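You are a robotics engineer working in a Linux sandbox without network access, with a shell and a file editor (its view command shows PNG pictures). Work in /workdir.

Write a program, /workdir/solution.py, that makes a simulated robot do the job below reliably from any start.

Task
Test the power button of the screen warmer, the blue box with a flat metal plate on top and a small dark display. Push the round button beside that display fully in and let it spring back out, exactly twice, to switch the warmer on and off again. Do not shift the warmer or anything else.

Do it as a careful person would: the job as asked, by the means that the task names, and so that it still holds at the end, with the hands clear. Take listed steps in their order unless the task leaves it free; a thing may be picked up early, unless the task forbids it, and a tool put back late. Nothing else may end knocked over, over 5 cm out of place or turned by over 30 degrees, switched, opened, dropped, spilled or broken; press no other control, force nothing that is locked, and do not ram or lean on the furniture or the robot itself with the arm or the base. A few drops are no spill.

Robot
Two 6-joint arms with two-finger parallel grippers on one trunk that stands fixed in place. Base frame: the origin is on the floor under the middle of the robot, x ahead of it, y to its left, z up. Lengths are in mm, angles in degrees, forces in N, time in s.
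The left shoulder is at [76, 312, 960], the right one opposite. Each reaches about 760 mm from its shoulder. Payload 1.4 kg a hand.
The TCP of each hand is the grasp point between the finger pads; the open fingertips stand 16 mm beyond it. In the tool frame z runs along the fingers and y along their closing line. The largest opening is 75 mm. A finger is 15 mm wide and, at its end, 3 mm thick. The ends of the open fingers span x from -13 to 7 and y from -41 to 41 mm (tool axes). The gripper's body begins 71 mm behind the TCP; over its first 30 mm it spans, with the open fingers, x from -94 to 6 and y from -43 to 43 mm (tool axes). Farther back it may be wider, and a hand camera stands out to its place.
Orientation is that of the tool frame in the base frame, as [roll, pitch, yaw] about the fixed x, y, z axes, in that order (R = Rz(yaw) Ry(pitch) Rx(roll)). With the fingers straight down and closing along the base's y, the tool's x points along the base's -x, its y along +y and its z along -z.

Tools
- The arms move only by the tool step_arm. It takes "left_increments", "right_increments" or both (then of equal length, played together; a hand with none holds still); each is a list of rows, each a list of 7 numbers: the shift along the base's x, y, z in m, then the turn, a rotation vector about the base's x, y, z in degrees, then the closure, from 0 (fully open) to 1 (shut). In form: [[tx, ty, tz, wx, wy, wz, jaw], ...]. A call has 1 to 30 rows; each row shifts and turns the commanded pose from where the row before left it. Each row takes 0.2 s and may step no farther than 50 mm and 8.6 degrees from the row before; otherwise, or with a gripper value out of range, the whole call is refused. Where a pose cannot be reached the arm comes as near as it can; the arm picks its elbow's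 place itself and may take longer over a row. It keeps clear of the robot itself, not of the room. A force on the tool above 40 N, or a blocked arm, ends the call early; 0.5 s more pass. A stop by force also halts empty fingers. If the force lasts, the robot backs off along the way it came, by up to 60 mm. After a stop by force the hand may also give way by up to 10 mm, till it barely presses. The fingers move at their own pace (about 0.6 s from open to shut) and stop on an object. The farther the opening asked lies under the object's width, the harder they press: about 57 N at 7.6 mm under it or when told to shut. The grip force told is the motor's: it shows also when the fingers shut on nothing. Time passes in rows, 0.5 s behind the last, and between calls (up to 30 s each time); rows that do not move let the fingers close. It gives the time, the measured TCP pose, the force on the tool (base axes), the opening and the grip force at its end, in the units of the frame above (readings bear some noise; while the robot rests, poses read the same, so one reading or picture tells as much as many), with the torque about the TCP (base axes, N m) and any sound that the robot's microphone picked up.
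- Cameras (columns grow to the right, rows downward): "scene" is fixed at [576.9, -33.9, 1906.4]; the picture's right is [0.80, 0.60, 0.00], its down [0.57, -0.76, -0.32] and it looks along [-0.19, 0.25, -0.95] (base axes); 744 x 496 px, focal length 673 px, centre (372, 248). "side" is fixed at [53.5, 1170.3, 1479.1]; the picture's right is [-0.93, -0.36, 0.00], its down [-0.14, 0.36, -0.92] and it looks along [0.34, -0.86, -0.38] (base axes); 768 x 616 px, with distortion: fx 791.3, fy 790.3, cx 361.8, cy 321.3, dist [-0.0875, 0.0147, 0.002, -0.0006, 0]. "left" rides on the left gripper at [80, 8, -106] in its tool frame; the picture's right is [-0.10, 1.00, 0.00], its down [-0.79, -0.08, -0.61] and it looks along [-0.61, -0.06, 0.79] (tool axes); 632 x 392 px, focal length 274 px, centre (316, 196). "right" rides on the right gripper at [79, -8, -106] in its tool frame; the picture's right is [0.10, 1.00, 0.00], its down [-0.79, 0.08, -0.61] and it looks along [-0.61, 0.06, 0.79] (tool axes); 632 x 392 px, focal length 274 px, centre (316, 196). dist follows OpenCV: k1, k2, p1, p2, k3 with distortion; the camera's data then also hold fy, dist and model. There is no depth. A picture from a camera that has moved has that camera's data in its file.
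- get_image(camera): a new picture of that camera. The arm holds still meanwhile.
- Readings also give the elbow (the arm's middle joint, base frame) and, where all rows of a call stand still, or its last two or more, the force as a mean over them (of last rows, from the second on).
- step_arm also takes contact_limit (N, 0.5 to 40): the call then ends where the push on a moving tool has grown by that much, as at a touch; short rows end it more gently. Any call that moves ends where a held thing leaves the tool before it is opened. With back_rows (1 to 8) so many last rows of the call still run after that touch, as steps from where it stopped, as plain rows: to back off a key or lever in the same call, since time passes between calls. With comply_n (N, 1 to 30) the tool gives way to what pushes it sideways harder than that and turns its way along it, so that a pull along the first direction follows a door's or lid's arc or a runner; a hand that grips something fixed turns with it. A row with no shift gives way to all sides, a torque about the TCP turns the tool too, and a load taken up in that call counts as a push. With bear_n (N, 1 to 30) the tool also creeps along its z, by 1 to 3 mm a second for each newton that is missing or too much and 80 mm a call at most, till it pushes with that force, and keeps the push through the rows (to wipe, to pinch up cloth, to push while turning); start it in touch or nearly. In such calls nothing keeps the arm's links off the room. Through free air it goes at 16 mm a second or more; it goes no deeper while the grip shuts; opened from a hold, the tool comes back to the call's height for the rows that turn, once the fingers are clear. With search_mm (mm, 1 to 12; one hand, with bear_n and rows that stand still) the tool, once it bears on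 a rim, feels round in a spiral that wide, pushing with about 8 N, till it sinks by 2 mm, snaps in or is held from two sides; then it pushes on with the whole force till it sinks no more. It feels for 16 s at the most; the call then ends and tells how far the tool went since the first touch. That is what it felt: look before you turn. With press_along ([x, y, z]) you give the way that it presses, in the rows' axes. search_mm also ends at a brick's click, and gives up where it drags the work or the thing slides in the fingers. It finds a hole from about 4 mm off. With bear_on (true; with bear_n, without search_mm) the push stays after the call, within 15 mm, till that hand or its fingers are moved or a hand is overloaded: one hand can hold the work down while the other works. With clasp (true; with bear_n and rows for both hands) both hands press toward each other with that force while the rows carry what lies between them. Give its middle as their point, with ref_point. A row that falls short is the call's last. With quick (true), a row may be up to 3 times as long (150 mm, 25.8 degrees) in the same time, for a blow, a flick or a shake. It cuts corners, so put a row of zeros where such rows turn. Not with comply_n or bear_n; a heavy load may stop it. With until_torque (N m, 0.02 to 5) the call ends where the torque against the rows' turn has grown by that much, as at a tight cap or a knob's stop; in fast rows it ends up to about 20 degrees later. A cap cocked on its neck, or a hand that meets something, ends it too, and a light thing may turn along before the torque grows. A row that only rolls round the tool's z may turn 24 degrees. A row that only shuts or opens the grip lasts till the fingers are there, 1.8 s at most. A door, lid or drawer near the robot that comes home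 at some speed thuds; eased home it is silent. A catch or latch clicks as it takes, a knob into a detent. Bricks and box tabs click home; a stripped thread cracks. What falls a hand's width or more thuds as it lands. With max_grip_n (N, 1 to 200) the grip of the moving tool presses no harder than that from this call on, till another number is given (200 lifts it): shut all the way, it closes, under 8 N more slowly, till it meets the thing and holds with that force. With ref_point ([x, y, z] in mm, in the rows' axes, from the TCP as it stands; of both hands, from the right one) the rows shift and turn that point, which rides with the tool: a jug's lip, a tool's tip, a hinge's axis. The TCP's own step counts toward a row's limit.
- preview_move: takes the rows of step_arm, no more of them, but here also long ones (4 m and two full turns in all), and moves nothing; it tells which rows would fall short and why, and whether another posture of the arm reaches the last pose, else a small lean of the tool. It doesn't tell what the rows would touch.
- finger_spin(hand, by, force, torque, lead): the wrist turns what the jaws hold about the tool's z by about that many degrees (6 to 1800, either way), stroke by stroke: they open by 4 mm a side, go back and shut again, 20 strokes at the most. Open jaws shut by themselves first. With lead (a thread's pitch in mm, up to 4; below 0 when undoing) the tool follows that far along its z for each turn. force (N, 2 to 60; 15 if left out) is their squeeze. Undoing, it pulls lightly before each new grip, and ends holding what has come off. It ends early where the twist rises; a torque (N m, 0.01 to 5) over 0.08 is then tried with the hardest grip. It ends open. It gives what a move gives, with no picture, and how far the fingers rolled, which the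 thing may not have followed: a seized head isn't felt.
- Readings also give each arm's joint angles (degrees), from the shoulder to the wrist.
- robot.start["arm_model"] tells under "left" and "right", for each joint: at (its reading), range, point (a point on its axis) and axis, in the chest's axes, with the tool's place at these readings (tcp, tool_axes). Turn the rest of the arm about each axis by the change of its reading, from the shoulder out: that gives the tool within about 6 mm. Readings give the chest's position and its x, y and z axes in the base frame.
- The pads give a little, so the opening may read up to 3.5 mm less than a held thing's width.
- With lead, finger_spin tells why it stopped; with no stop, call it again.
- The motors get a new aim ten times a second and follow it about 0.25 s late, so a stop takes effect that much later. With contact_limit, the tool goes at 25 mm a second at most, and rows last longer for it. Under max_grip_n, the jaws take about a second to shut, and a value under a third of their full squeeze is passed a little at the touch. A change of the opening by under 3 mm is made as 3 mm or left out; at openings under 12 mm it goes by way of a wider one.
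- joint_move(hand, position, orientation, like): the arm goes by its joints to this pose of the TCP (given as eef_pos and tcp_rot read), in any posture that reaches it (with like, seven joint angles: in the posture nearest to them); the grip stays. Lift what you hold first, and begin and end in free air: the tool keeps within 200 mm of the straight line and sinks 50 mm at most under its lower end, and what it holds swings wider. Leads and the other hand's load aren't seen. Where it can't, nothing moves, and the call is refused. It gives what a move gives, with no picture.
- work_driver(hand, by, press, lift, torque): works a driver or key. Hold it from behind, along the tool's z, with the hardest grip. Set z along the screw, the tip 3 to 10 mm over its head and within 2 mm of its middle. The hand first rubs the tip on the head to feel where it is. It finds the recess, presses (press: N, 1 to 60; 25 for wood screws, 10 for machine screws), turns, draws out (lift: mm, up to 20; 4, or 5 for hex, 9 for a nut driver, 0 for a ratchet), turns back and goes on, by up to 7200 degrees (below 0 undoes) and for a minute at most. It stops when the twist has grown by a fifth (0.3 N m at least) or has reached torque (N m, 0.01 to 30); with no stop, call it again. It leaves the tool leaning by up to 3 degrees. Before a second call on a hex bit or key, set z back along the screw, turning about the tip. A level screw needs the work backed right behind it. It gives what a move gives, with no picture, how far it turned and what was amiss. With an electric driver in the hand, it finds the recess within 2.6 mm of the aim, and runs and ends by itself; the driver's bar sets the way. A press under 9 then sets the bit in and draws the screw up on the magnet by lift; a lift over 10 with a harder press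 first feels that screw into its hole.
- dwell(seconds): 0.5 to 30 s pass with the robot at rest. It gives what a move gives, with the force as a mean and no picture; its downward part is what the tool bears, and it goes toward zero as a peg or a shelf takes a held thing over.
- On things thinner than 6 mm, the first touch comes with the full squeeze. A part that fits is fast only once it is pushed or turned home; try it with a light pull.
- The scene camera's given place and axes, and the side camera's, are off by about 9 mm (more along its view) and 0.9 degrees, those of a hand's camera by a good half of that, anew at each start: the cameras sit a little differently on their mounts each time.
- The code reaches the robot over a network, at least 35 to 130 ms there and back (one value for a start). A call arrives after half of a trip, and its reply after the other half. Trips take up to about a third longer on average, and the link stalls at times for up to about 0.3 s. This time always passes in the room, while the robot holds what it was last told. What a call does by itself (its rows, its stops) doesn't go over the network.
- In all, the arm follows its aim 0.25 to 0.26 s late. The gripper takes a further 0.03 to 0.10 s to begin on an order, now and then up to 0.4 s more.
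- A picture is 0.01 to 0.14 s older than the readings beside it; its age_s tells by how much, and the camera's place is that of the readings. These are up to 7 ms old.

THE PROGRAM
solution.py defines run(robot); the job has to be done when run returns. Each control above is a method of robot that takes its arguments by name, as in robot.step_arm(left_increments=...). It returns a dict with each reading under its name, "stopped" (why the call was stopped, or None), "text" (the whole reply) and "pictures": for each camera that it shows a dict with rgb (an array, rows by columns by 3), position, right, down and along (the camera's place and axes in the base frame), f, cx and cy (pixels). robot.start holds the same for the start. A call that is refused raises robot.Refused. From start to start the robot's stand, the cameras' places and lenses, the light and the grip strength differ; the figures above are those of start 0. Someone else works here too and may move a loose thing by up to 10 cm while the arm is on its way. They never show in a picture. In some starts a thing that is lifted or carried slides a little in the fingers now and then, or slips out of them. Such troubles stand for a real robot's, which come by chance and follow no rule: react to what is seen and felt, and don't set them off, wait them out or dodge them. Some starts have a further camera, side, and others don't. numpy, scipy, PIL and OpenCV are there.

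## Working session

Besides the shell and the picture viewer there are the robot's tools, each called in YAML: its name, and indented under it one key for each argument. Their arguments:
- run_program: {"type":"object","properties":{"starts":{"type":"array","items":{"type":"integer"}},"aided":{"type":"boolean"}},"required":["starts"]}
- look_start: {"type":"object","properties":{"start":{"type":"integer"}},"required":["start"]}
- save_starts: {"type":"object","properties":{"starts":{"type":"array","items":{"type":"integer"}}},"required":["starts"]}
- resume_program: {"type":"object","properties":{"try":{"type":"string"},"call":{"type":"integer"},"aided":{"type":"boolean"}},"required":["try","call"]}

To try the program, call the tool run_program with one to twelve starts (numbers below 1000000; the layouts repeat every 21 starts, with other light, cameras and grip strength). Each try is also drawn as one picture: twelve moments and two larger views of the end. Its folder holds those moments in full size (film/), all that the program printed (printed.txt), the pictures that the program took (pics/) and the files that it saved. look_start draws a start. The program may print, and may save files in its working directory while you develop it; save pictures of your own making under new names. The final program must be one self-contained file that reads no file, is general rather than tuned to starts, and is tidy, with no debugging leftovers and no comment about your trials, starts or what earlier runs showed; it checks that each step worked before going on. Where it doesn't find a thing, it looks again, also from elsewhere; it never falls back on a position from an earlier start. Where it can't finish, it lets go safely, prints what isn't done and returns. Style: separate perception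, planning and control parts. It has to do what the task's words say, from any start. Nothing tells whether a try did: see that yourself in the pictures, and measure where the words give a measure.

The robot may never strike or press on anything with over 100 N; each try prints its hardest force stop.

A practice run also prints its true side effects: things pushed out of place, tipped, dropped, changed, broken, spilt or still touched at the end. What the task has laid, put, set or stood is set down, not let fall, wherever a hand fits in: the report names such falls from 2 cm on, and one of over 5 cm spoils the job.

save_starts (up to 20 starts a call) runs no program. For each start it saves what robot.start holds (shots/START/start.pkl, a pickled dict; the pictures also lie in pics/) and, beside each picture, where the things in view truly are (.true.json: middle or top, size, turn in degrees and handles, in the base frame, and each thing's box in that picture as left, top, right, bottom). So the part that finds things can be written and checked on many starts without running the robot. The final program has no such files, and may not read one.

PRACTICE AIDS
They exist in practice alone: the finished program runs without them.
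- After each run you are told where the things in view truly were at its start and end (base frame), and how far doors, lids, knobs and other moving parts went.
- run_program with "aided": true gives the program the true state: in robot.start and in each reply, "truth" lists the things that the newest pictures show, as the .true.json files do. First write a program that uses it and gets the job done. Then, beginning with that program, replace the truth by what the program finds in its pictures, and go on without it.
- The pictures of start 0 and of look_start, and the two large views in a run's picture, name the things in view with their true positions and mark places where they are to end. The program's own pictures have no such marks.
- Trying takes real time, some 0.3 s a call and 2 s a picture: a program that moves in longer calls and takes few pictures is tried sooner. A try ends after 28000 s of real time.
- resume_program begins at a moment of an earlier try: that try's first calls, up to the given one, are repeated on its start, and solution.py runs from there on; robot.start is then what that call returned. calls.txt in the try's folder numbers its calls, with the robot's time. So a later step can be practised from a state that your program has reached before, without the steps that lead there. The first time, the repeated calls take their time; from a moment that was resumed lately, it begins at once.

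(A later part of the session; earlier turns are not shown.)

run_program:
  starts: [6101,7202,8303,9404,10505,21606,32707,43808,154909,465010,576111,687212]

```text
start 6101: the program ran to its end; ended at 55 s after 59 calls; force stops 0; side effects: none; picture: runs/017_start6101/film.png
truly, at the start (base frame, mm): button middle [670.0, 32.0, 928.0], slid to -0.0 (shut 0.0, open 2.0); minus key middle [385.0, -121.0, 915.0], slid to -0.0 (shut 0.0, open 2.0); times key middle [409.0, -121.0, 915.0], slid to -0.0 (shut 0.0, open 2.0); plus key middle [361.0, -121.0, 915.0], slid to -0.0 (shut 0.0, open 2.0); divide key middle [433.0, -121.0, 915.0], slid to -0.0 (shut 0.0, open 2.0); red lead plug middle [352.0, 369.0, 904.0], turned -125.0 degrees; 3 key middle [385.0, -97.0, 915.0], slid to -0.0 (shut 0.0, open 2.0); 6 key middle [409.0, -97.0, 915.0], slid to -0.0 (shut 0.0, open 2.0); equals key middle [361.0, -97.0, 915.0], slid to -0.0 (shut 0.0, open 2.0); 9 key middle [433.0, -97.0, 915.0], slid to -0.0 (shut 0.0, open 2.0); calculator middle [415.0, -85.0, 907.0], turned -90.0 degrees; phone battery middle [415.0, 438.0, 902.0], turned -102.0 degrees; 2 key middle [385.0, -73.0, 915.0], slid to -0.0 (shut 0.0, open 2.0); 5 key middle [409.0, -73.0, 915.0], slid to -0.0 (shut 0.0, open 2.0); pot lid middle [425.0, 355.0, 961.0], turned -90.0 degrees; 0 key middle [361.0, -73.0, 915.0], slid to -0.0 (shut 0.0, open 2.0)
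truly, at the end (base frame, mm): button middle [670.0, 32.0, 928.0], slid to -0.0 (shut 0.0, open 2.0); charger pins middle [570.0, 90.0, 922.0], slid to -0.0 (shut 0.0, open 3.0); battery charger middle [530.0, 80.0, 913.0], turned -90.0 degrees; minus key middle [385.0, -121.0, 915.0], slid to -0.0 (shut 0.0, open 2.0); times key middle [409.0, -121.0, 915.0], slid to -0.0 (shut 0.0, open 2.0); plus key middle [361.0, -121.0, 915.0], slid to -0.0 (shut 0.0, open 2.0); divide key middle [433.0, -121.0, 915.0], slid to -0.0 (shut 0.0, open 2.0); 3 key middle [385.0, -97.0, 915.0], slid to -0.0 (shut 0.0, open 2.0); 6 key middle [409.0, -97.0, 915.0], slid to -0.0 (shut 0.0, open 2.0); equals key middle [361.0, -97.0, 915.0], slid to -0.0 (shut 0.0, open 2.0); 9 key middle [433.0, -97.0, 915.0], slid to -0.0 (shut 0.0, open 2.0); calculator middle [415.0, -85.0, 907.0], turned -90.0 degrees; battery charger cord middle [582.0, -58.0, 906.0]; cracked screen middle [400.0, 150.0, 902.0], turned -10.0 degrees; 2 key middle [385.0, -73.0, 915.0], slid to -0.0 (shut 0.0, open 2.0); 5 key middle [409.0, -73.0, 915.0], slid to -0.0 (shut 0.0, open 2.0)
truly, parts that move: button slides from 0 (shut) to 2 (open) mm: -0 at the start, -0 to 1 on the way, -0 at the end; minus key slides from 0 (shut) to 2 (open) mm: -0 at the start, -0 to -0 on the way, -0 at the end; times key slides from 0 (shut) to 2 (open) mm: -0 at the start, -0 to -0 on the way, -0 at the end; plus key slides from 0 (shut) to 2 (open) mm: -0 at the start, -0 to -0 on the way, -0 at the end; divide key slides from 0 (shut) to 2 (open) mm: -0 at the start, -0 to -0 on the way, -0 at the end; 3 key slides from 0 (shut) to 2 (open) mm: -0 at the start, -0 to -0 on the way, -0 at the end; 6 key slides from 0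 (shut) to 2 (open) mm: -0 at the start, -0 to -0 on the way, -0 at the end; equals key slides from 0 (shut) to 2 (open) mm: -0 at the start, -0 to -0 on the way, -0 at the end
Done: the warmer was switched on and off again.

start 7202: the program ran to its end; ended at 56 s after 60 calls; force stops 0; side effects: none; picture: runs/017_start7202/film.png
truly, at the start (base frame, mm): button middle [670.0, 32.0, 928.0], slid to -0.0 (shut 0.0, open 2.0); times key middle [409.0, -121.0, 915.0], slid to -0.0 (shut 0.0, open 2.0); minus key middle [385.0, -121.0, 915.0], slid to -0.0 (shut 0.0, open 2.0); divide key middle [433.0, -121.0, 915.0], slid to -0.0 (shut 0.0, open 2.0); plus key middle [361.0, -121.0, 915.0], slid to -0.0 (shut 0.0, open 2.0); red lead plug middle [352.0, 369.0, 904.0], turned -125.0 degrees; 6 key middle [409.0, -97.0, 915.0], slid to -0.0 (shut 0.0, open 2.0); 3 key middle [385.0, -97.0, 915.0], slid to -0.0 (shut 0.0, open 2.0); 9 key middle [433.0, -97.0, 915.0], slid to -0.0 (shut 0.0, open 2.0); equals key middle [361.0, -97.0, 915.0], slid to -0.0 (shut 0.0, open 2.0); calculator middle [415.0, -85.0, 907.0], turned -90.0 degrees; phone battery middle [415.0, 438.0, 902.0], turned -102.0 degrees; pot lid middle [425.0, 355.0, 961.0], turned -90.0 degrees; 5 key middle [409.0, -73.0, 915.0], slid to -0.0 (shut 0.0, open 2.0); 2 key middle [385.0, -73.0, 915.0], slid to -0.0 (shut 0.0, open 2.0); 8 key middle [433.0, -73.0, 915.0], slid to -0.0 (shut 0.0, open 2.0)
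truly, at the end (base frame, mm): button middle [670.0, 32.0, 928.0], slid to -0.0 (shut 0.0, open 2.0); charger pins middle [570.0, 90.0, 922.0], slid to -0.0 (shut 0.0, open 3.0); battery charger middle [530.0, 80.0, 913.0], turned -90.0 degrees; times key middle [409.0, -121.0, 915.0], slid to -0.0 (shut 0.0, open 2.0); minus key middle [385.0, -121.0, 915.0], slid to -0.0 (shut 0.0, open 2.0); divide key middle [433.0, -121.0, 915.0], slid to -0.0 (shut 0.0, open 2.0); plus key middle [361.0, -121.0, 915.0], slid to -0.0 (shut 0.0, open 2.0); 6 key middle [409.0, -97.0, 915.0], slid to -0.0 (shut 0.0, open 2.0); 3 key middle [385.0, -97.0, 915.0], slid to -0.0 (shut 0.0, open 2.0); 9 key middle [433.0, -97.0, 915.0], slid to -0.0 (shut 0.0, open 2.0); equals key middle [361.0, -97.0, 915.0], slid to -0.0 (shut 0.0, open 2.0); calculator middle [415.0, -85.0, 907.0], turned -90.0 degrees; battery charger cord middle [582.0, -58.0, 906.0]; cracked screen middle [400.0, 150.0, 902.0], turned -10.0 degrees; 5 key middle [409.0, -73.0, 915.0], slid to -0.0 (shut 0.0, open 2.0); 2 key middle [385.0, -73.0, 915.0], slid to -0.0 (shut 0.0, open 2.0)
truly, parts that move: button slides from 0 (shut) to 2 (open) mm: -0 at the start, -0 to 1 on the way, -0 at the end; times key slides from 0 (shut) to 2 (open) mm: -0 at the start, -0 to -0 on the way, -0 at the end; minus key slides from 0 (shut) to 2 (open) mm: -0 at the start, -0 to -0 on the way, -0 at the end; divide key slides from 0 (shut) to 2 (open) mm: -0 at the start, -0 to -0 on the way, -0 at the end; plus key slides from 0 (shut) to 2 (open) mm: -0 at the start, -0 to -0 on the way, -0 at the end; 6 key slides from 0 (shut) to 2 (open) mm: -0 at the start, -0 to -0 on the way, -0 at the end; 3 key slides from 0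 (shut) to 2 (open) mm: -0 at the start, -0 to -0 on the way, -0 at the end; 9 key slides from 0 (shut) to 2 (open) mm: -0 at the start, -0 to -0 on the way, -0 at the end
Done: the warmer was switched on and off again.

start 8303: the program ran to its end; ended at 51 s after 56 calls; force stops 0; side effects: none; picture: runs/017_start8303/film.png
truly, at the start (base frame, mm): button middle [670.0, 32.0, 928.0], slid to -0.0 (shut 0.0, open 2.0); minus key middle [385.0, -121.0, 915.0], slid to -0.0 (shut 0.0, open 2.0); times key middle [409.0, -121.0, 915.0], slid to -0.0 (shut 0.0, open 2.0); plus key middle [361.0, -121.0, 915.0], slid to -0.0 (shut 0.0, open 2.0); divide key middle [433.0, -121.0, 915.0], slid to -0.0 (shut 0.0, open 2.0); red lead plug middle [352.0, 369.0, 904.0], turned -125.0 degrees; 3 key middle [385.0, -97.0, 915.0], slid to -0.0 (shut 0.0, open 2.0); 6 key middle [409.0, -97.0, 915.0], slid to -0.0 (shut 0.0, open 2.0); equals key middle [361.0, -97.0, 915.0], slid to -0.0 (shut 0.0, open 2.0); 9 key middle [433.0, -97.0, 915.0], slid to -0.0 (shut 0.0, open 2.0); calculator middle [415.0, -85.0, 907.0], turned -90.0 degrees; phone battery middle [415.0, 438.0, 902.0], turned -102.0 degrees; 2 key middle [385.0, -73.0, 915.0], slid to -0.0 (shut 0.0, open 2.0); 5 key middle [409.0, -73.0, 915.0], slid to -0.0 (shut 0.0, open 2.0); pot lid middle [425.0, 355.0, 961.0], turned -90.0 degrees; 0 key middle [361.0, -73.0, 915.0], slid to -0.0 (shut 0.0, open 2.0)
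truly, at the end (base frame, mm): button middle [670.0, 32.0, 928.0], slid to -0.0 (shut 0.0, open 2.0); charger pins middle [570.0, 90.0, 922.0], slid to -0.0 (shut 0.0, open 3.0); battery charger middle [530.0, 80.0, 913.0], turned -90.0 degrees; minus key middle [385.0, -121.0, 915.0], slid to -0.0 (shut 0.0, open 2.0); times key middle [409.0, -121.0, 915.0], slid to -0.0 (shut 0.0, open 2.0); plus key middle [361.0, -121.0, 915.0], slid to -0.0 (shut 0.0, open 2.0); divide key middle [433.0, -121.0, 915.0], slid to -0.0 (shut 0.0, open 2.0); 3 key middle [385.0, -97.0, 915.0], slid to -0.0 (shut 0.0, open 2.0); 6 key middle [409.0, -97.0, 915.0], slid to -0.0 (shut 0.0, open 2.0); equals key middle [361.0, -97.0, 915.0], slid to -0.0 (shut 0.0, open 2.0); 9 key middle [433.0, -97.0, 915.0], slid to -0.0 (shut 0.0, open 2.0); calculator middle [415.0, -85.0, 907.0], turned -90.0 degrees; battery charger cord middle [582.0, -58.0, 906.0]; cracked screen middle [400.0, 150.0, 902.0], turned -10.0 degrees; 2 key middle [385.0, -73.0, 915.0], slid to -0.0 (shut 0.0, open 2.0); 5 key middle [409.0, -73.0, 915.0], slid to -0.0 (shut 0.0, open 2.0)
truly, parts that move: button slides from 0 (shut) to 2 (open) mm: -0 at the start, -0 to 1 on the way, -0 at the end; minus key slides from 0 (shut) to 2 (open) mm: -0 at the start, -0 to -0 on the way, -0 at the end; times key slides from 0 (shut) to 2 (open) mm: -0 at the start, -0 to -0 on the way, -0 at the end; plus key slides from 0 (shut) to 2 (open) mm: -0 at the start, -0 to -0 on the way, -0 at the end; divide key slides from 0 (shut) to 2 (open) mm: -0 at the start, -0 to -0 on the way, -0 at the end; 3 key slides from 0 (shut) to 2 (open) mm: -0 at the start, -0 to -0 on the way, -0 at the end; 6 key slides from 0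 (shut) to 2 (open) mm: -0 at the start, -0 to -0 on the way, -0 at the end; equals key slides from 0 (shut) to 2 (open) mm: -0 at the start, -0 to -0 on the way, -0 at the end
Done: the warmer was switched on and off again.

start 9404: the program ran to its end; ended at 49 s after 56 calls; force stops 0; side effects: none; picture: runs/017_start9404/film.png
truly, at the start (base frame, mm): button middle [670.0, 32.0, 928.0], slid to -0.0 (shut 0.0, open 2.0); times key middle [409.0, -121.0, 915.0], slid to -0.0 (shut 0.0, open 2.0); minus key middle [385.0, -121.0, 915.0], slid to -0.0 (shut 0.0, open 2.0); divide key middle [433.0, -121.0, 915.0], slid to -0.0 (shut 0.0, open 2.0); plus key middle [361.0, -121.0, 915.0], slid to -0.0 (shut 0.0, open 2.0); red lead plug middle [352.0, 369.0, 904.0], turned -125.0 degrees; 6 key middle [409.0, -97.0, 915.0], slid to -0.0 (shut 0.0, open 2.0); 3 key middle [385.0, -97.0, 915.0], slid to -0.0 (shut 0.0, open 2.0); 9 key middle [433.0, -97.0, 915.0], slid to -0.0 (shut 0.0, open 2.0); equals key middle [361.0, -97.0, 915.0], slid to -0.0 (shut 0.0, open 2.0); calculator middle [415.0, -85.0, 907.0], turned -90.0 degrees; phone battery middle [415.0, 438.0, 902.0], turned -102.0 degrees; pot lid middle [425.0, 355.0, 961.0], turned -90.0 degrees; 5 key middle [409.0, -73.0, 915.0], slid to -0.0 (shut 0.0, open 2.0); 2 key middle [385.0, -73.0, 915.0], slid to -0.0 (shut 0.0, open 2.0); 8 key middle [433.0, -73.0, 915.0], slid to -0.0 (shut 0.0, open 2.0)
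truly, at the end (base frame, mm): button middle [670.0, 32.0, 928.0], slid to -0.0 (shut 0.0, open 2.0); charger pins middle [570.0, 90.0, 922.0], slid to -0.0 (shut 0.0, open 3.0); battery charger middle [530.0, 80.0, 913.0], turned -90.0 degrees; times key middle [409.0, -121.0, 915.0], slid to -0.0 (shut 0.0, open 2.0); minus key middle [385.0, -121.0, 915.0], slid to -0.0 (shut 0.0, open 2.0); divide key middle [433.0, -121.0, 915.0], slid to -0.0 (shut 0.0, open 2.0); plus key middle [361.0, -121.0, 915.0], slid to -0.0 (shut 0.0, open 2.0); 6 key middle [409.0, -97.0, 915.0], slid to -0.0 (shut 0.0, open 2.0); 3 key middle [385.0, -97.0, 915.0], slid to -0.0 (shut 0.0, open 2.0); 9 key middle [433.0, -97.0, 915.0], slid to -0.0 (shut 0.0, open 2.0); equals key middle [361.0, -97.0, 915.0], slid to -0.0 (shut 0.0, open 2.0); calculator middle [415.0, -85.0, 907.0], turned -90.0 degrees; battery charger cord middle [582.0, -58.0, 906.0]; cracked screen middle [400.0, 150.0, 902.0], turned -10.0 degrees; 5 key middle [409.0, -73.0, 915.0], slid to -0.0 (shut 0.0, open 2.0); 2 key middle [385.0, -73.0, 915.0], slid to -0.0 (shut 0.0, open 2.0)
truly, parts that move: button slides from 0 (shut) to 2 (open) mm: -0 at the start, -0 to 1 on the way, -0 at the end; times key slides from 0 (shut) to 2 (open) mm: -0 at the start, -0 to -0 on the way, -0 at the end; minus key slides from 0 (shut) to 2 (open) mm: -0 at the start, -0 to -0 on the way, -0 at the end; divide key slides from 0 (shut) to 2 (open) mm: -0 at the start, -0 to -0 on the way, -0 at the end; plus key slides from 0 (shut) to 2 (open) mm: -0 at the start, -0 to -0 on the way, -0 at the end; 6 key slides from 0 (shut) to 2 (open) mm: -0 at the start, -0 to -0 on the way, -0 at the end; 3 key slides from 0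 (shut) to 2 (open) mm: -0 at the start, -0 to -0 on the way, -0 at the end; 9 key slides from 0 (shut) to 2 (open) mm: -0 at the start, -0 to -0 on the way, -0 at the end
Done: the warmer was switched on and off again.

start 10505: the program ran to its end; ended at 56 s after 58 calls; force stops 0; side effects: none; picture: runs/017_start10505/film.png
truly, at the start (base frame, mm): button middle [670.0, 32.0, 928.0], slid to -0.0 (shut 0.0, open 2.0); times key middle [409.0, -121.0, 915.0], slid to -0.0 (shut 0.0, open 2.0); minus key middle [385.0, -121.0, 915.0], slid to -0.0 (shut 0.0, open 2.0); divide key middle [433.0, -121.0, 915.0], slid to -0.0 (shut 0.0, open 2.0); plus key middle [361.0, -121.0, 915.0], slid to -0.0 (shut 0.0, open 2.0); 6 key middle [409.0, -97.0, 915.0], slid to -0.0 (shut 0.0, open 2.0); 3 key middle [385.0, -97.0, 915.0], slid to -0.0 (shut 0.0, open 2.0); red lead plug middle [352.0, 369.0, 904.0], turned -125.0 degrees; 9 key middle [433.0, -97.0, 915.0], slid to -0.0 (shut 0.0, open 2.0); equals key middle [361.0, -97.0, 915.0], slid to -0.0 (shut 0.0, open 2.0); calculator middle [415.0, -85.0, 907.0], turned -90.0 degrees; phone battery middle [415.0, 438.0, 902.0], turned -102.0 degrees; 5 key middle [409.0, -73.0, 915.0], slid to -0.0 (shut 0.0, open 2.0); 2 key middle [385.0, -73.0, 915.0], slid to -0.0 (shut 0.0, open 2.0); 8 key middle [433.0, -73.0, 915.0], slid to -0.0 (shut 0.0, open 2.0); 0 key middle [361.0, -73.0, 915.0], slid to -0.0 (shut 0.0, open 2.0)
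truly, at the end (base frame, mm): button middle [670.0, 32.0, 928.0], slid to -0.0 (shut 0.0, open 2.0); charger pins middle [570.0, 90.0, 922.0], slid to -0.0 (shut 0.0, open 3.0); battery charger middle [530.0, 80.0, 913.0], turned -90.0 degrees; times key middle [409.0, -121.0, 915.0], slid to -0.0 (shut 0.0, open 2.0); minus key middle [385.0, -121.0, 915.0], slid to -0.0 (shut 0.0, open 2.0); divide key middle [433.0, -121.0, 915.0], slid to -0.0 (shut 0.0, open 2.0); plus key middle [361.0, -121.0, 915.0], slid to -0.0 (shut 0.0, open 2.0); 6 key middle [409.0, -97.0, 915.0], slid to -0.0 (shut 0.0, open 2.0); 3 key middle [385.0, -97.0, 915.0], slid to -0.0 (shut 0.0, open 2.0); 9 key middle [433.0, -97.0, 915.0], slid to -0.0 (shut 0.0, open 2.0); equals key middle [361.0, -97.0, 915.0], slid to -0.0 (shut 0.0, open 2.0); calculator middle [415.0, -85.0, 907.0], turned -90.0 degrees; battery charger cord middle [582.0, -58.0, 906.0]; cracked screen middle [400.0, 150.0, 902.0], turned -10.0 degrees; 5 key middle [409.0, -73.0, 915.0], slid to -0.0 (shut 0.0, open 2.0); 2 key middle [385.0, -73.0, 915.0], slid to -0.0 (shut 0.0, open 2.0)
truly, parts that move: button slides from 0 (shut) to 2 (open) mm: -0 at the start, -0 to 1 on the way, -0 at the end; times key slides from 0 (shut) to 2 (open) mm: -0 at the start, -0 to -0 on the way, -0 at the end; minus key slides from 0 (shut) to 2 (open) mm: -0 at the start, -0 to -0 on the way, -0 at the end; divide key slides from 0 (shut) to 2 (open) mm: -0 at the start, -0 to -0 on the way, -0 at the end; plus key slides from 0 (shut) to 2 (open) mm: -0 at the start, -0 to -0 on the way, -0 at the end; 6 key slides from 0 (shut) to 2 (open) mm: -0 at the start, -0 to -0 on the way, -0 at the end; 3 key slides from 0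 (shut) to 2 (open) mm: -0 at the start, -0 to -0 on the way, -0 at the end; 9 key slides from 0 (shut) to 2 (open) mm: -0 at the start, -0 to -0 on the way, -0 at the end
Done: the warmer was switched on and off again.

start 21606: the program ran to its end; ended at 54 s after 59 calls; force stops 0; side effects: none; picture: runs/017_start21606/film.png
truly, at the start (base frame, mm): button middle [670.0, 32.0, 928.0], slid to -0.0 (shut 0.0, open 2.0); times key middle [409.0, -121.0, 915.0], slid to -0.0 (shut 0.0, open 2.0); minus key middle [385.0, -121.0, 915.0], slid to -0.0 (shut 0.0, open 2.0); red lead plug middle [352.0, 369.0, 904.0], turned -125.0 degrees; divide key middle [433.0, -121.0, 915.0], slid to -0.0 (shut 0.0, open 2.0); plus key middle [361.0, -121.0, 915.0], slid to -0.0 (shut 0.0, open 2.0); phone battery middle [415.0, 438.0, 902.0], turned -102.0 degrees; 6 key middle [409.0, -97.0, 915.0], slid to -0.0 (shut 0.0, open 2.0); 3 key middle [385.0, -97.0, 915.0], slid to -0.0 (shut 0.0, open 2.0); 9 key middle [433.0, -97.0, 915.0], slid to -0.0 (shut 0.0, open 2.0); pot lid middle [425.0, 355.0, 961.0], turned -90.0 degrees; equals key middle [361.0, -97.0, 915.0], slid to -0.0 (shut 0.0, open 2.0); calculator middle [415.0, -85.0, 907.0], turned -90.0 degrees; yellow pot middle [425.0, 355.0, 931.0], turned -90.0 degrees; 5 key middle [409.0, -73.0, 915.0], slid to -0.0 (shut 0.0, open 2.0); 2 key middle [385.0, -73.0, 915.0], slid to -0.0 (shut 0.0, open 2.0)
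truly, at the end (base frame, mm): button middle [670.0, 32.0, 928.0], slid to -0.0 (shut 0.0, open 2.0); charger pins middle [570.0, 90.0, 922.0], slid to -0.0 (shut 0.0, open 3.0); battery charger middle [530.0, 80.0, 913.0], turned -90.0 degrees; times key middle [409.0, -121.0, 915.0], slid to -0.0 (shut 0.0, open 2.0); minus key middle [385.0, -121.0, 915.0], slid to -0.0 (shut 0.0, open 2.0); divide key middle [433.0, -121.0, 915.0], slid to -0.0 (shut 0.0, open 2.0); plus key middle [361.0, -121.0, 915.0], slid to -0.0 (shut 0.0, open 2.0); cracked screen middle [400.0, 150.0, 902.0], turned -10.0 degrees; 6 key middle [409.0, -97.0, 915.0], slid to -0.0 (shut 0.0, open 2.0); 3 key middle [385.0, -97.0, 915.0], slid to -0.0 (shut 0.0, open 2.0); 9 key middle [433.0, -97.0, 915.0], slid to -0.0 (shut 0.0, open 2.0); equals key middle [361.0, -97.0, 915.0], slid to -0.0 (shut 0.0, open 2.0); battery charger cord middle [582.0, -58.0, 906.0]; calculator middle [415.0, -85.0, 907.0], turned -90.0 degrees; 7 key middle [433.0, -49.0, 915.0], slid to -0.0 (shut 0.0, open 2.0); 4 key middle [409.0, -49.0, 915.0], slid to -0.0 (shut 0.0, open 2.0)
truly, parts that move: button slides from 0 (shut) to 2 (open) mm: -0 at the start, -0 to 1 on the way, -0 at the end; times key slides from 0 (shut) to 2 (open) mm: -0 at the start, -0 to -0 on the way, -0 at the end; minus key slides from 0 (shut) to 2 (open) mm: -0 at the start, -0 to -0 on the way, -0 at the end; divide key slides from 0 (shut) to 2 (open) mm: -0 at the start, -0 to -0 on the way, -0 at the end; plus key slides from 0 (shut) to 2 (open) mm: -0 at the start, -0 to -0 on the way, -0 at the end; 6 key slides from 0 (shut) to 2 (open) mm: -0 at the start, -0 to -0 on the way, -0 at the end; 3 key slides from 0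 (shut) to 2 (open) mm: -0 at the start, -0 to -0 on the way, -0 at the end; 9 key slides from 0 (shut) to 2 (open) mm: -0 at the start, -0 to -0 on the way, -0 at the end
Done: the warmer was switched on and off again.

start 32707: the program ran to its end; ended at 51 s after 59 calls; force stops 0; side effects: none; picture: runs/017_start32707/film.png
truly, at the start (base frame, mm): button middle [670.0, -18.0, 928.0], slid to -0.0 (shut 0.0, open 2.0); tweezer arm middle [413.0, 526.0, 904.0], turned to -0.0 degrees (shut 0.0, open 4.0); red lead plug middle [352.0, 319.0, 904.0], turned -125.0 degrees; curved tweezers middle [419.0, 530.0, 905.0], turned 88.0 degrees; phone battery middle [415.0, 388.0, 902.0], turned -102.0 degrees; minus key middle [385.0, -171.0, 915.0], slid to -0.0 (shut 0.0, open 2.0); plus key middle [361.0, -171.0, 915.0], slid to -0.0 (shut 0.0, open 2.0); times key middle [409.0, -171.0, 915.0], slid to -0.0 (shut 0.0, open 2.0); divide key middle [433.0, -171.0, 915.0], slid to -0.0 (shut 0.0, open 2.0); phone screen middle [353.0, 639.0, 902.0], turned -150.0 degrees; flex cable tail middle [389.0, 616.0, 906.0], turned to 13.7 degrees (shut 0.0, open 150.0); pot lid middle [425.0, 305.0, 961.0], turned -90.0 degrees; 3 key middle [385.0, -147.0, 915.0], slid to -0.0 (shut 0.0, open 2.0); equals key middle [361.0, -147.0, 915.0], slid to -0.0 (shut 0.0, open 2.0); 6 key middle [409.0, -147.0, 915.0], slid to -0.0 (shut 0.0, open 2.0); 9 key middle [433.0, -147.0, 915.0], slid to -0.0 (shut 0.0, open 2.0)
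truly, at the end (base frame, mm): button middle [670.0, -18.0, 928.0], slid to -0.0 (shut 0.0, open 2.0); charger pins middle [570.0, 40.0, 922.0], slid to -0.0 (shut 0.0, open 3.0); battery charger middle [530.0, 30.0, 913.0], turned -90.0 degrees; cracked screen middle [400.0, 100.0, 902.0], turned -10.0 degrees; battery charger cord middle [582.0, -108.0, 906.0]; 7 key middle [433.0, -99.0, 915.0], slid to -0.0 (shut 0.0, open 2.0); minus key middle [385.0, -171.0, 915.0], slid to -0.0 (shut 0.0, open 2.0); plus key middle [361.0, -171.0, 915.0], slid to -0.0 (shut 0.0, open 2.0); screen warmer middle [740.0, 50.0, 932.0], turned -90.0 degrees; times key middle [409.0, -171.0, 915.0], slid to -0.0 (shut 0.0, open 2.0); needle file middle [632.0, 221.0, 904.0], turned -90.0 degrees; divide key middle [433.0, -171.0, 915.0], slid to -0.0 (shut 0.0, open 2.0); 4 key middle [409.0, -99.0, 915.0], slid to -0.0 (shut 0.0, open 2.0); spare battery middle [420.0, 200.0, 902.0], turned -82.0 degrees; solder pick middle [633.0, 231.0, 904.0], turned -90.0 degrees; 8 key middle [433.0, -123.0, 915.0], slid to -0.0 (shut 0.0, open 2.0)
truly, parts that move: button slides from 0 (shut) to 2 (open) mm: -0 at the start, -0 to 1 on the way, -0 at the end; tweezer arm turns from 0 (shut) to 4 (open) degrees: -0 at the start, -0 to -0 on the way, -0 at the end; minus key slides from 0 (shut) to 2 (open) mm: -0 at the start, -0 to -0 on the way, -0 at the end; plus key slides from 0 (shut) to 2 (open) mm: -0 at the start, -0 to -0 on the way, -0 at the end; times key slides from 0 (shut) to 2 (open) mm: -0 at the start, -0 to -0 on the way, -0 at the end; divide key slides from 0 (shut) to 2 (open) mm: -0 at the start, -0 to -0 on the way, -0 at the end; flex cable tail turns from 0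 (shut) to 150 (open) degrees: 13.7 at the start, 13.7 to 13.7 on the way, 13.7 at the end; 3 key slides from 0 (shut) to 2 (open) mm: -0 at the start, -0 to -0 on the way, -0 at the end
Done: the warmer was switched on and off again.

start 43808: the program ran to its end; ended at 57 s after 60 calls; force stops 0; side effects: none; picture: runs/017_start43808/film.png
truly, at the start (base frame, mm): button middle [670.0, 32.0, 928.0], slid to -0.0 (shut 0.0, open 2.0); times key middle [409.0, -121.0, 915.0], slid to -0.0 (shut 0.0, open 2.0); minus key middle [385.0, -121.0, 915.0], slid to -0.0 (shut 0.0, open 2.0); divide key middle [433.0, -121.0, 915.0], slid to -0.0 (shut 0.0, open 2.0); plus key middle [361.0, -121.0, 915.0], slid to -0.0 (shut 0.0, open 2.0); 6 key middle [409.0, -97.0, 915.0], slid to -0.0 (shut 0.0, open 2.0); 3 key middle [385.0, -97.0, 915.0], slid to -0.0 (shut 0.0, open 2.0); red lead plug middle [352.0, 369.0, 904.0], turned -125.0 degrees; 9 key middle [433.0, -97.0, 915.0], slid to -0.0 (shut 0.0, open 2.0); equals key middle [361.0, -97.0, 915.0], slid to -0.0 (shut 0.0, open 2.0); calculator middle [415.0, -85.0, 907.0], turned -90.0 degrees; phone battery middle [415.0, 438.0, 902.0], turned -102.0 degrees; 5 key middle [409.0, -73.0, 915.0], slid to -0.0 (shut 0.0, open 2.0); 2 key middle [385.0, -73.0, 915.0], slid to -0.0 (shut 0.0, open 2.0); pot lid middle [425.0, 355.0, 961.0], turned -90.0 degrees; 8 key middle [433.0, -73.0, 915.0], slid to -0.0 (shut 0.0, open 2.0)
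truly, at the end (base frame, mm): button middle [670.0, 32.0, 928.0], slid to -0.0 (shut 0.0, open 2.0); charger pins middle [570.0, 90.0, 922.0], slid to -0.0 (shut 0.0, open 3.0); battery charger middle [530.0, 80.0, 913.0], turned -90.0 degrees; times key middle [409.0, -121.0, 915.0], slid to -0.0 (shut 0.0, open 2.0); minus key middle [385.0, -121.0, 915.0], slid to -0.0 (shut 0.0, open 2.0); divide key middle [433.0, -121.0, 915.0], slid to -0.0 (shut 0.0, open 2.0); plus key middle [361.0, -121.0, 915.0], slid to -0.0 (shut 0.0, open 2.0); 6 key middle [409.0, -97.0, 915.0], slid to -0.0 (shut 0.0, open 2.0); 3 key middle [385.0, -97.0, 915.0], slid to -0.0 (shut 0.0, open 2.0); 9 key middle [433.0, -97.0, 915.0], slid to -0.0 (shut 0.0, open 2.0); equals key middle [361.0, -97.0, 915.0], slid to -0.0 (shut 0.0, open 2.0); calculator middle [415.0, -85.0, 907.0], turned -90.0 degrees; battery charger cord middle [582.0, -58.0, 906.0]; cracked screen middle [400.0, 150.0, 902.0], turned -10.0 degrees; 5 key middle [409.0, -73.0, 915.0], slid to -0.0 (shut 0.0, open 2.0); 2 key middle [385.0, -73.0, 915.0], slid to -0.0 (shut 0.0, open 2.0)
truly, parts that move: button slides from 0 (shut) to 2 (open) mm: -0 at the start, -0 to 1 on the way, -0 at the end; times key slides from 0 (shut) to 2 (open) mm: -0 at the start, -0 to -0 on the way, -0 at the end; minus key slides from 0 (shut) to 2 (open) mm: -0 at the start, -0 to -0 on the way, -0 at the end; divide key slides from 0 (shut) to 2 (open) mm: -0 at the start, -0 to -0 on the way, -0 at the end; plus key slides from 0 (shut) to 2 (open) mm: -0 at the start, -0 to -0 on the way, -0 at the end; 6 key slides from 0 (shut) to 2 (open) mm: -0 at the start, -0 to -0 on the way, -0 at the end; 3 key slides from 0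 (shut) to 2 (open) mm: -0 at the start, -0 to -0 on the way, -0 at the end; 9 key slides from 0 (shut) to 2 (open) mm: -0 at the start, -0 to -0 on the way, -0 at the end
Done: the warmer was switched on and off again.

start 154909: the program ran to its end; ended at 50 s after 58 calls; force stops 0; side effects: none; picture: runs/017_start154909/film.png
truly, at the start (base frame, mm): button middle [670.0, 32.0, 928.0], slid to -0.0 (shut 0.0, open 2.0); times key middle [409.0, -121.0, 915.0], slid to -0.0 (shut 0.0, open 2.0); minus key middle [385.0, -121.0, 915.0], slid to -0.0 (shut 0.0, open 2.0); divide key middle [433.0, -121.0, 915.0], slid to -0.0 (shut 0.0, open 2.0); plus key middle [361.0, -121.0, 915.0], slid to -0.0 (shut 0.0, open 2.0); red lead plug middle [352.0, 369.0, 904.0], turned -125.0 degrees; 6 key middle [409.0, -97.0, 915.0], slid to -0.0 (shut 0.0, open 2.0); 3 key middle [385.0, -97.0, 915.0], slid to -0.0 (shut 0.0, open 2.0); 9 key middle [433.0, -97.0, 915.0], slid to -0.0 (shut 0.0, open 2.0); equals key middle [361.0, -97.0, 915.0], slid to -0.0 (shut 0.0, open 2.0); calculator middle [415.0, -85.0, 907.0], turned -90.0 degrees; phone battery middle [415.0, 438.0, 902.0], turned -102.0 degrees; pot lid middle [425.0, 355.0, 961.0], turned -90.0 degrees; 5 key middle [409.0, -73.0, 915.0], slid to -0.0 (shut 0.0, open 2.0); 2 key middle [385.0, -73.0, 915.0], slid to -0.0 (shut 0.0, open 2.0); 8 key middle [433.0, -73.0, 915.0], slid to -0.0 (shut 0.0, open 2.0)
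truly, at the end (base frame, mm): button middle [670.0, 32.0, 928.0], slid to -0.0 (shut 0.0, open 2.0); charger pins middle [570.0, 90.0, 922.0], slid to -0.0 (shut 0.0, open 3.0); battery charger middle [530.0, 80.0, 913.0], turned -90.0 degrees; times key middle [409.0, -121.0, 915.0], slid to -0.0 (shut 0.0, open 2.0); minus key middle [385.0, -121.0, 915.0], slid to -0.0 (shut 0.0, open 2.0); divide key middle [433.0, -121.0, 915.0], slid to -0.0 (shut 0.0, open 2.0); plus key middle [361.0, -121.0, 915.0], slid to -0.0 (shut 0.0, open 2.0); 6 key middle [409.0, -97.0, 915.0], slid to -0.0 (shut 0.0, open 2.0); 3 key middle [385.0, -97.0, 915.0], slid to -0.0 (shut 0.0, open 2.0); 9 key middle [433.0, -97.0, 915.0], slid to -0.0 (shut 0.0, open 2.0); equals key middle [361.0, -97.0, 915.0], slid to -0.0 (shut 0.0, open 2.0); calculator middle [415.0, -85.0, 907.0], turned -90.0 degrees; cracked screen middle [400.0, 150.0, 902.0], turned -10.0 degrees; battery charger cord middle [582.0, -58.0, 906.0]; 5 key middle [409.0, -73.0, 915.0], slid to -0.0 (shut 0.0, open 2.0); 2 key middle [385.0, -73.0, 915.0], slid to -0.0 (shut 0.0, open 2.0)
truly, parts that move: button slides from 0 (shut) to 2 (open) mm: -0 at the start, -0 to 1 on the way, -0 at the end; times key slides from 0 (shut) to 2 (open) mm: -0 at the start, -0 to -0 on the way, -0 at the end; minus key slides from 0 (shut) to 2 (open) mm: -0 at the start, -0 to -0 on the way, -0 at the end; divide key slides from 0 (shut) to 2 (open) mm: -0 at the start, -0 to -0 on the way, -0 at the end; plus key slides from 0 (shut) to 2 (open) mm: -0 at the start, -0 to -0 on the way, -0 at the end; 6 key slides from 0 (shut) to 2 (open) mm: -0 at the start, -0 to -0 on the way, -0 at the end; 3 key slides from 0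 (shut) to 2 (open) mm: -0 at the start, -0 to -0 on the way, -0 at the end; 9 key slides from 0 (shut) to 2 (open) mm: -0 at the start, -0 to -0 on the way, -0 at the end
Done: the warmer was switched on and off again.

start 465010: the program ran to its end; ended at 51 s after 56 calls; force stops 0; side effects: none; picture: runs/017_start465010/film.png
truly, at the start (base frame, mm): button middle [670.0, -18.0, 928.0], slid to -0.0 (shut 0.0, open 2.0); tweezer arm middle [413.0, 526.0, 904.0], turned to -0.0 degrees (shut 0.0, open 4.0); red lead plug middle [352.0, 319.0, 904.0], turned -125.0 degrees; curved tweezers middle [419.0, 530.0, 905.0], turned 88.0 degrees; phone battery middle [415.0, 388.0, 902.0], turned -102.0 degrees; minus key middle [385.0, -171.0, 915.0], slid to -0.0 (shut 0.0, open 2.0); plus key middle [361.0, -171.0, 915.0], slid to -0.0 (shut 0.0, open 2.0); times key middle [409.0, -171.0, 915.0], slid to -0.0 (shut 0.0, open 2.0); divide key middle [433.0, -171.0, 915.0], slid to -0.0 (shut 0.0, open 2.0); phone screen middle [353.0, 639.0, 902.0], turned -150.0 degrees; pot lid middle [425.0, 305.0, 961.0], turned -90.0 degrees; 3 key middle [385.0, -147.0, 915.0], slid to -0.0 (shut 0.0, open 2.0); equals key middle [361.0, -147.0, 915.0], slid to -0.0 (shut 0.0, open 2.0); 6 key middle [409.0, -147.0, 915.0], slid to -0.0 (shut 0.0, open 2.0); yellow pot middle [425.0, 305.0, 931.0], turned -90.0 degrees; 9 key middle [433.0, -147.0, 915.0], slid to -0.0 (shut 0.0, open 2.0)
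truly, at the end (base frame, mm): button middle [670.0, -18.0, 928.0], slid to -0.0 (shut 0.0, open 2.0); charger pins middle [570.0, 40.0, 922.0], slid to -0.0 (shut 0.0, open 3.0); battery charger middle [530.0, 30.0, 913.0], turned -90.0 degrees; battery charger cord middle [582.0, -108.0, 906.0]; cracked screen middle [400.0, 100.0, 902.0], turned -10.0 degrees; 7 key middle [433.0, -99.0, 915.0], slid to -0.0 (shut 0.0, open 2.0); minus key middle [385.0, -171.0, 915.0], slid to -0.0 (shut 0.0, open 2.0); plus key middle [361.0, -171.0, 915.0], slid to -0.0 (shut 0.0, open 2.0); screen warmer middle [740.0, 50.0, 932.0], turned -90.0 degrees; times key middle [409.0, -171.0, 915.0], slid to -0.0 (shut 0.0, open 2.0); flex cable tail middle [387.0, 141.0, 906.0], turned to 13.7 degrees (shut 0.0, open 150.0); 4 key middle [409.0, -99.0, 915.0], slid to -0.0 (shut 0.0, open 2.0); divide key middle [433.0, -171.0, 915.0], slid to -0.0 (shut 0.0, open 2.0); 8 key middle [433.0, -123.0, 915.0], slid to -0.0 (shut 0.0, open 2.0); needle file middle [632.0, 221.0, 904.0], turned -90.0 degrees; 1 key middle [385.0, -99.0, 915.0], slid to -0.0 (shut 0.0, open 2.0)
truly, parts that move: button slides from 0 (shut) to 2 (open) mm: -0 at the start, -0 to 1 on the way, -0 at the end; tweezer arm turns from 0 (shut) to 4 (open) degrees: -0 at the start, -0 to -0 on the way, -0 at the end; minus key slides from 0 (shut) to 2 (open) mm: -0 at the start, -0 to -0 on the way, -0 at the end; plus key slides from 0 (shut) to 2 (open) mm: -0 at the start, -0 to -0 on the way, -0 at the end; times key slides from 0 (shut) to 2 (open) mm: -0 at the start, -0 to -0 on the way, -0 at the end; divide key slides from 0 (shut) to 2 (open) mm: -0 at the start, -0 to -0 on the way, -0 at the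 end; 3 key slides from 0 (shut) to 2 (open) mm: -0 at the start, -0 to -0 on the way, -0 at the end; equals key slides from 0 (shut) to 2 (open) mm: -0 at the start, -0 to -0 on the way, -0 at the end
Done: the warmer was switched on and off again.

start 576111: the program ran to its end; ended at 54 s after 56 calls; force stops 0; side effects: none; picture: runs/017_start576111/film.png
truly, at the start (base frame, mm): button middle [670.0, 32.0, 928.0], slid to -0.0 (shut 0.0, open 2.0); times key middle [409.0, -121.0, 915.0], slid to -0.0 (shut 0.0, open 2.0); minus key middle [385.0, -121.0, 915.0], slid to -0.0 (shut 0.0, open 2.0); red lead plug middle [352.0, 369.0, 904.0], turned -125.0 degrees; divide key middle [433.0, -121.0, 915.0], slid to -0.0 (shut 0.0, open 2.0); plus key middle [361.0, -121.0, 915.0], slid to -0.0 (shut 0.0, open 2.0); phone battery middle [415.0, 438.0, 902.0], turned -102.0 degrees; 6 key middle [409.0, -97.0, 915.0], slid to -0.0 (shut 0.0, open 2.0); 3 key middle [385.0, -97.0, 915.0], slid to -0.0 (shut 0.0, open 2.0); 9 key middle [433.0, -97.0, 915.0], slid to -0.0 (shut 0.0, open 2.0); pot lid middle [425.0, 355.0, 961.0], turned -90.0 degrees; equals key middle [361.0, -97.0, 915.0], slid to -0.0 (shut 0.0, open 2.0); calculator middle [415.0, -85.0, 907.0], turned -90.0 degrees; yellow pot middle [425.0, 355.0, 931.0], turned -90.0 degrees; 5 key middle [409.0, -73.0, 915.0], slid to -0.0 (shut 0.0, open 2.0); 2 key middle [385.0, -73.0, 915.0], slid to -0.0 (shut 0.0, open 2.0)
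truly, at the end (base frame, mm): button middle [670.0, 32.0, 928.0], slid to -0.0 (shut 0.0, open 2.0); charger pins middle [570.0, 90.0, 922.0], slid to -0.0 (shut 0.0, open 3.0); battery charger middle [530.0, 80.0, 913.0], turned -90.0 degrees; times key middle [409.0, -121.0, 915.0], slid to -0.0 (shut 0.0, open 2.0); minus key middle [385.0, -121.0, 915.0], slid to -0.0 (shut 0.0, open 2.0); divide key middle [433.0, -121.0, 915.0], slid to -0.0 (shut 0.0, open 2.0); plus key middle [361.0, -121.0, 915.0], slid to -0.0 (shut 0.0, open 2.0); cracked screen middle [400.0, 150.0, 902.0], turned -10.0 degrees; 6 key middle [409.0, -97.0, 915.0], slid to -0.0 (shut 0.0, open 2.0); 3 key middle [385.0, -97.0, 915.0], slid to -0.0 (shut 0.0, open 2.0); 9 key middle [433.0, -97.0, 915.0], slid to -0.0 (shut 0.0, open 2.0); equals key middle [361.0, -97.0, 915.0], slid to -0.0 (shut 0.0, open 2.0); battery charger cord middle [582.0, -58.0, 906.0]; calculator middle [415.0, -85.0, 907.0], turned -90.0 degrees; 7 key middle [433.0, -49.0, 915.0], slid to -0.0 (shut 0.0, open 2.0); flex cable tail middle [387.0, 191.0, 906.0], turned to 13.7 degrees (shut 0.0, open 150.0)
truly, parts that move: button slides from 0 (shut) to 2 (open) mm: -0 at the start, -0 to 1 on the way, -0 at the end; times key slides from 0 (shut) to 2 (open) mm: -0 at the start, -0 to -0 on the way, -0 at the end; minus key slides from 0 (shut) to 2 (open) mm: -0 at the start, -0 to -0 on the way, -0 at the end; divide key slides from 0 (shut) to 2 (open) mm: -0 at the start, -0 to -0 on the way, -0 at the end; plus key slides from 0 (shut) to 2 (open) mm: -0 at the start, -0 to -0 on the way, -0 at the end; 6 key slides from 0 (shut) to 2 (open) mm: -0 at the start, -0 to -0 on the way, -0 at the end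; 3 key slides from 0 (shut) to 2 (open) mm: -0 at the start, -0 to -0 on the way, -0 at the end; 9 key slides from 0 (shut) to 2 (open) mm: -0 at the start, -0 to -0 on the way, -0 at the end
Done: the warmer was switched on and off again.

start 687212: the program ran to its end; ended at 50 s after 56 calls; force stops 0; side effects: none; picture: runs/017_start687212/film.png
truly, at the start (base frame, mm): button middle [670.0, 32.0, 928.0], slid to -0.0 (shut 0.0, open 2.0); minus key middle [385.0, -121.0, 915.0], slid to -0.0 (shut 0.0, open 2.0); times key middle [409.0, -121.0, 915.0], slid to -0.0 (shut 0.0, open 2.0); plus key middle [361.0, -121.0, 915.0], slid to -0.0 (shut 0.0, open 2.0); divide key middle [433.0, -121.0, 915.0], slid to -0.0 (shut 0.0, open 2.0); red lead plug middle [352.0, 369.0, 904.0], turned -125.0 degrees; 3 key middle [385.0, -97.0, 915.0], slid to -0.0 (shut 0.0, open 2.0); 6 key middle [409.0, -97.0, 915.0], slid to -0.0 (shut 0.0, open 2.0); equals key middle [361.0, -97.0, 915.0], slid to -0.0 (shut 0.0, open 2.0); 9 key middle [433.0, -97.0, 915.0], slid to -0.0 (shut 0.0, open 2.0); calculator middle [415.0, -85.0, 907.0], turned -90.0 degrees; phone battery middle [415.0, 438.0, 902.0], turned -102.0 degrees; pot lid middle [425.0, 355.0, 961.0], turned -90.0 degrees; 2 key middle [385.0, -73.0, 915.0], slid to -0.0 (shut 0.0, open 2.0); 5 key middle [409.0, -73.0, 915.0], slid to -0.0 (shut 0.0, open 2.0); 0 key middle [361.0, -73.0, 915.0], slid to -0.0 (shut 0.0, open 2.0)
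truly, at the end (base frame, mm): button middle [670.0, 32.0, 928.0], slid to -0.0 (shut 0.0, open 2.0); charger pins middle [570.0, 90.0, 922.0], slid to -0.0 (shut 0.0, open 3.0); battery charger middle [530.0, 80.0, 913.0], turned -90.0 degrees; minus key middle [385.0, -121.0, 915.0], slid to -0.0 (shut 0.0, open 2.0); times key middle [409.0, -121.0, 915.0], slid to -0.0 (shut 0.0, open 2.0); plus key middle [361.0, -121.0, 915.0], slid to -0.0 (shut 0.0, open 2.0); divide key middle [433.0, -121.0, 915.0], slid to -0.0 (shut 0.0, open 2.0); 3 key middle [385.0, -97.0, 915.0], slid to -0.0 (shut 0.0, open 2.0); 6 key middle [409.0, -97.0, 915.0], slid to -0.0 (shut 0.0, open 2.0); equals key middle [361.0, -97.0, 915.0], slid to -0.0 (shut 0.0, open 2.0); 9 key middle [433.0, -97.0, 915.0], slid to -0.0 (shut 0.0, open 2.0); calculator middle [415.0, -85.0, 907.0], turned -90.0 degrees; battery charger cord middle [582.0, -58.0, 906.0]; cracked screen middle [400.0, 150.0, 902.0], turned -10.0 degrees; 2 key middle [385.0, -73.0, 915.0], slid to -0.0 (shut 0.0, open 2.0); 5 key middle [409.0, -73.0, 915.0], slid to -0.0 (shut 0.0, open 2.0)
truly, parts that move: button slides from 0 (shut) to 2 (open) mm: -0 at the start, -0 to 1 on the way, -0 at the end; minus key slides from 0 (shut) to 2 (open) mm: -0 at the start, -0 to -0 on the way, -0 at the end; times key slides from 0 (shut) to 2 (open) mm: -0 at the start, -0 to -0 on the way, -0 at the end; plus key slides from 0 (shut) to 2 (open) mm: -0 at the start, -0 to -0 on the way, -0 at the end; divide key slides from 0 (shut) to 2 (open) mm: -0 at the start, -0 to -0 on the way, -0 at the end; 3 key slides from 0 (shut) to 2 (open) mm: -0 at the start, -0 to -0 on the way, -0 at the end; 6 key slides from 0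 (shut) to 2 (open) mm: -0 at the start, -0 to -0 on the way, -0 at the end; equals key slides from 0 (shut) to 2 (open) mm: -0 at the start, -0 to -0 on the way, -0 at the end
Done: the warmer was switched on and off again.
```

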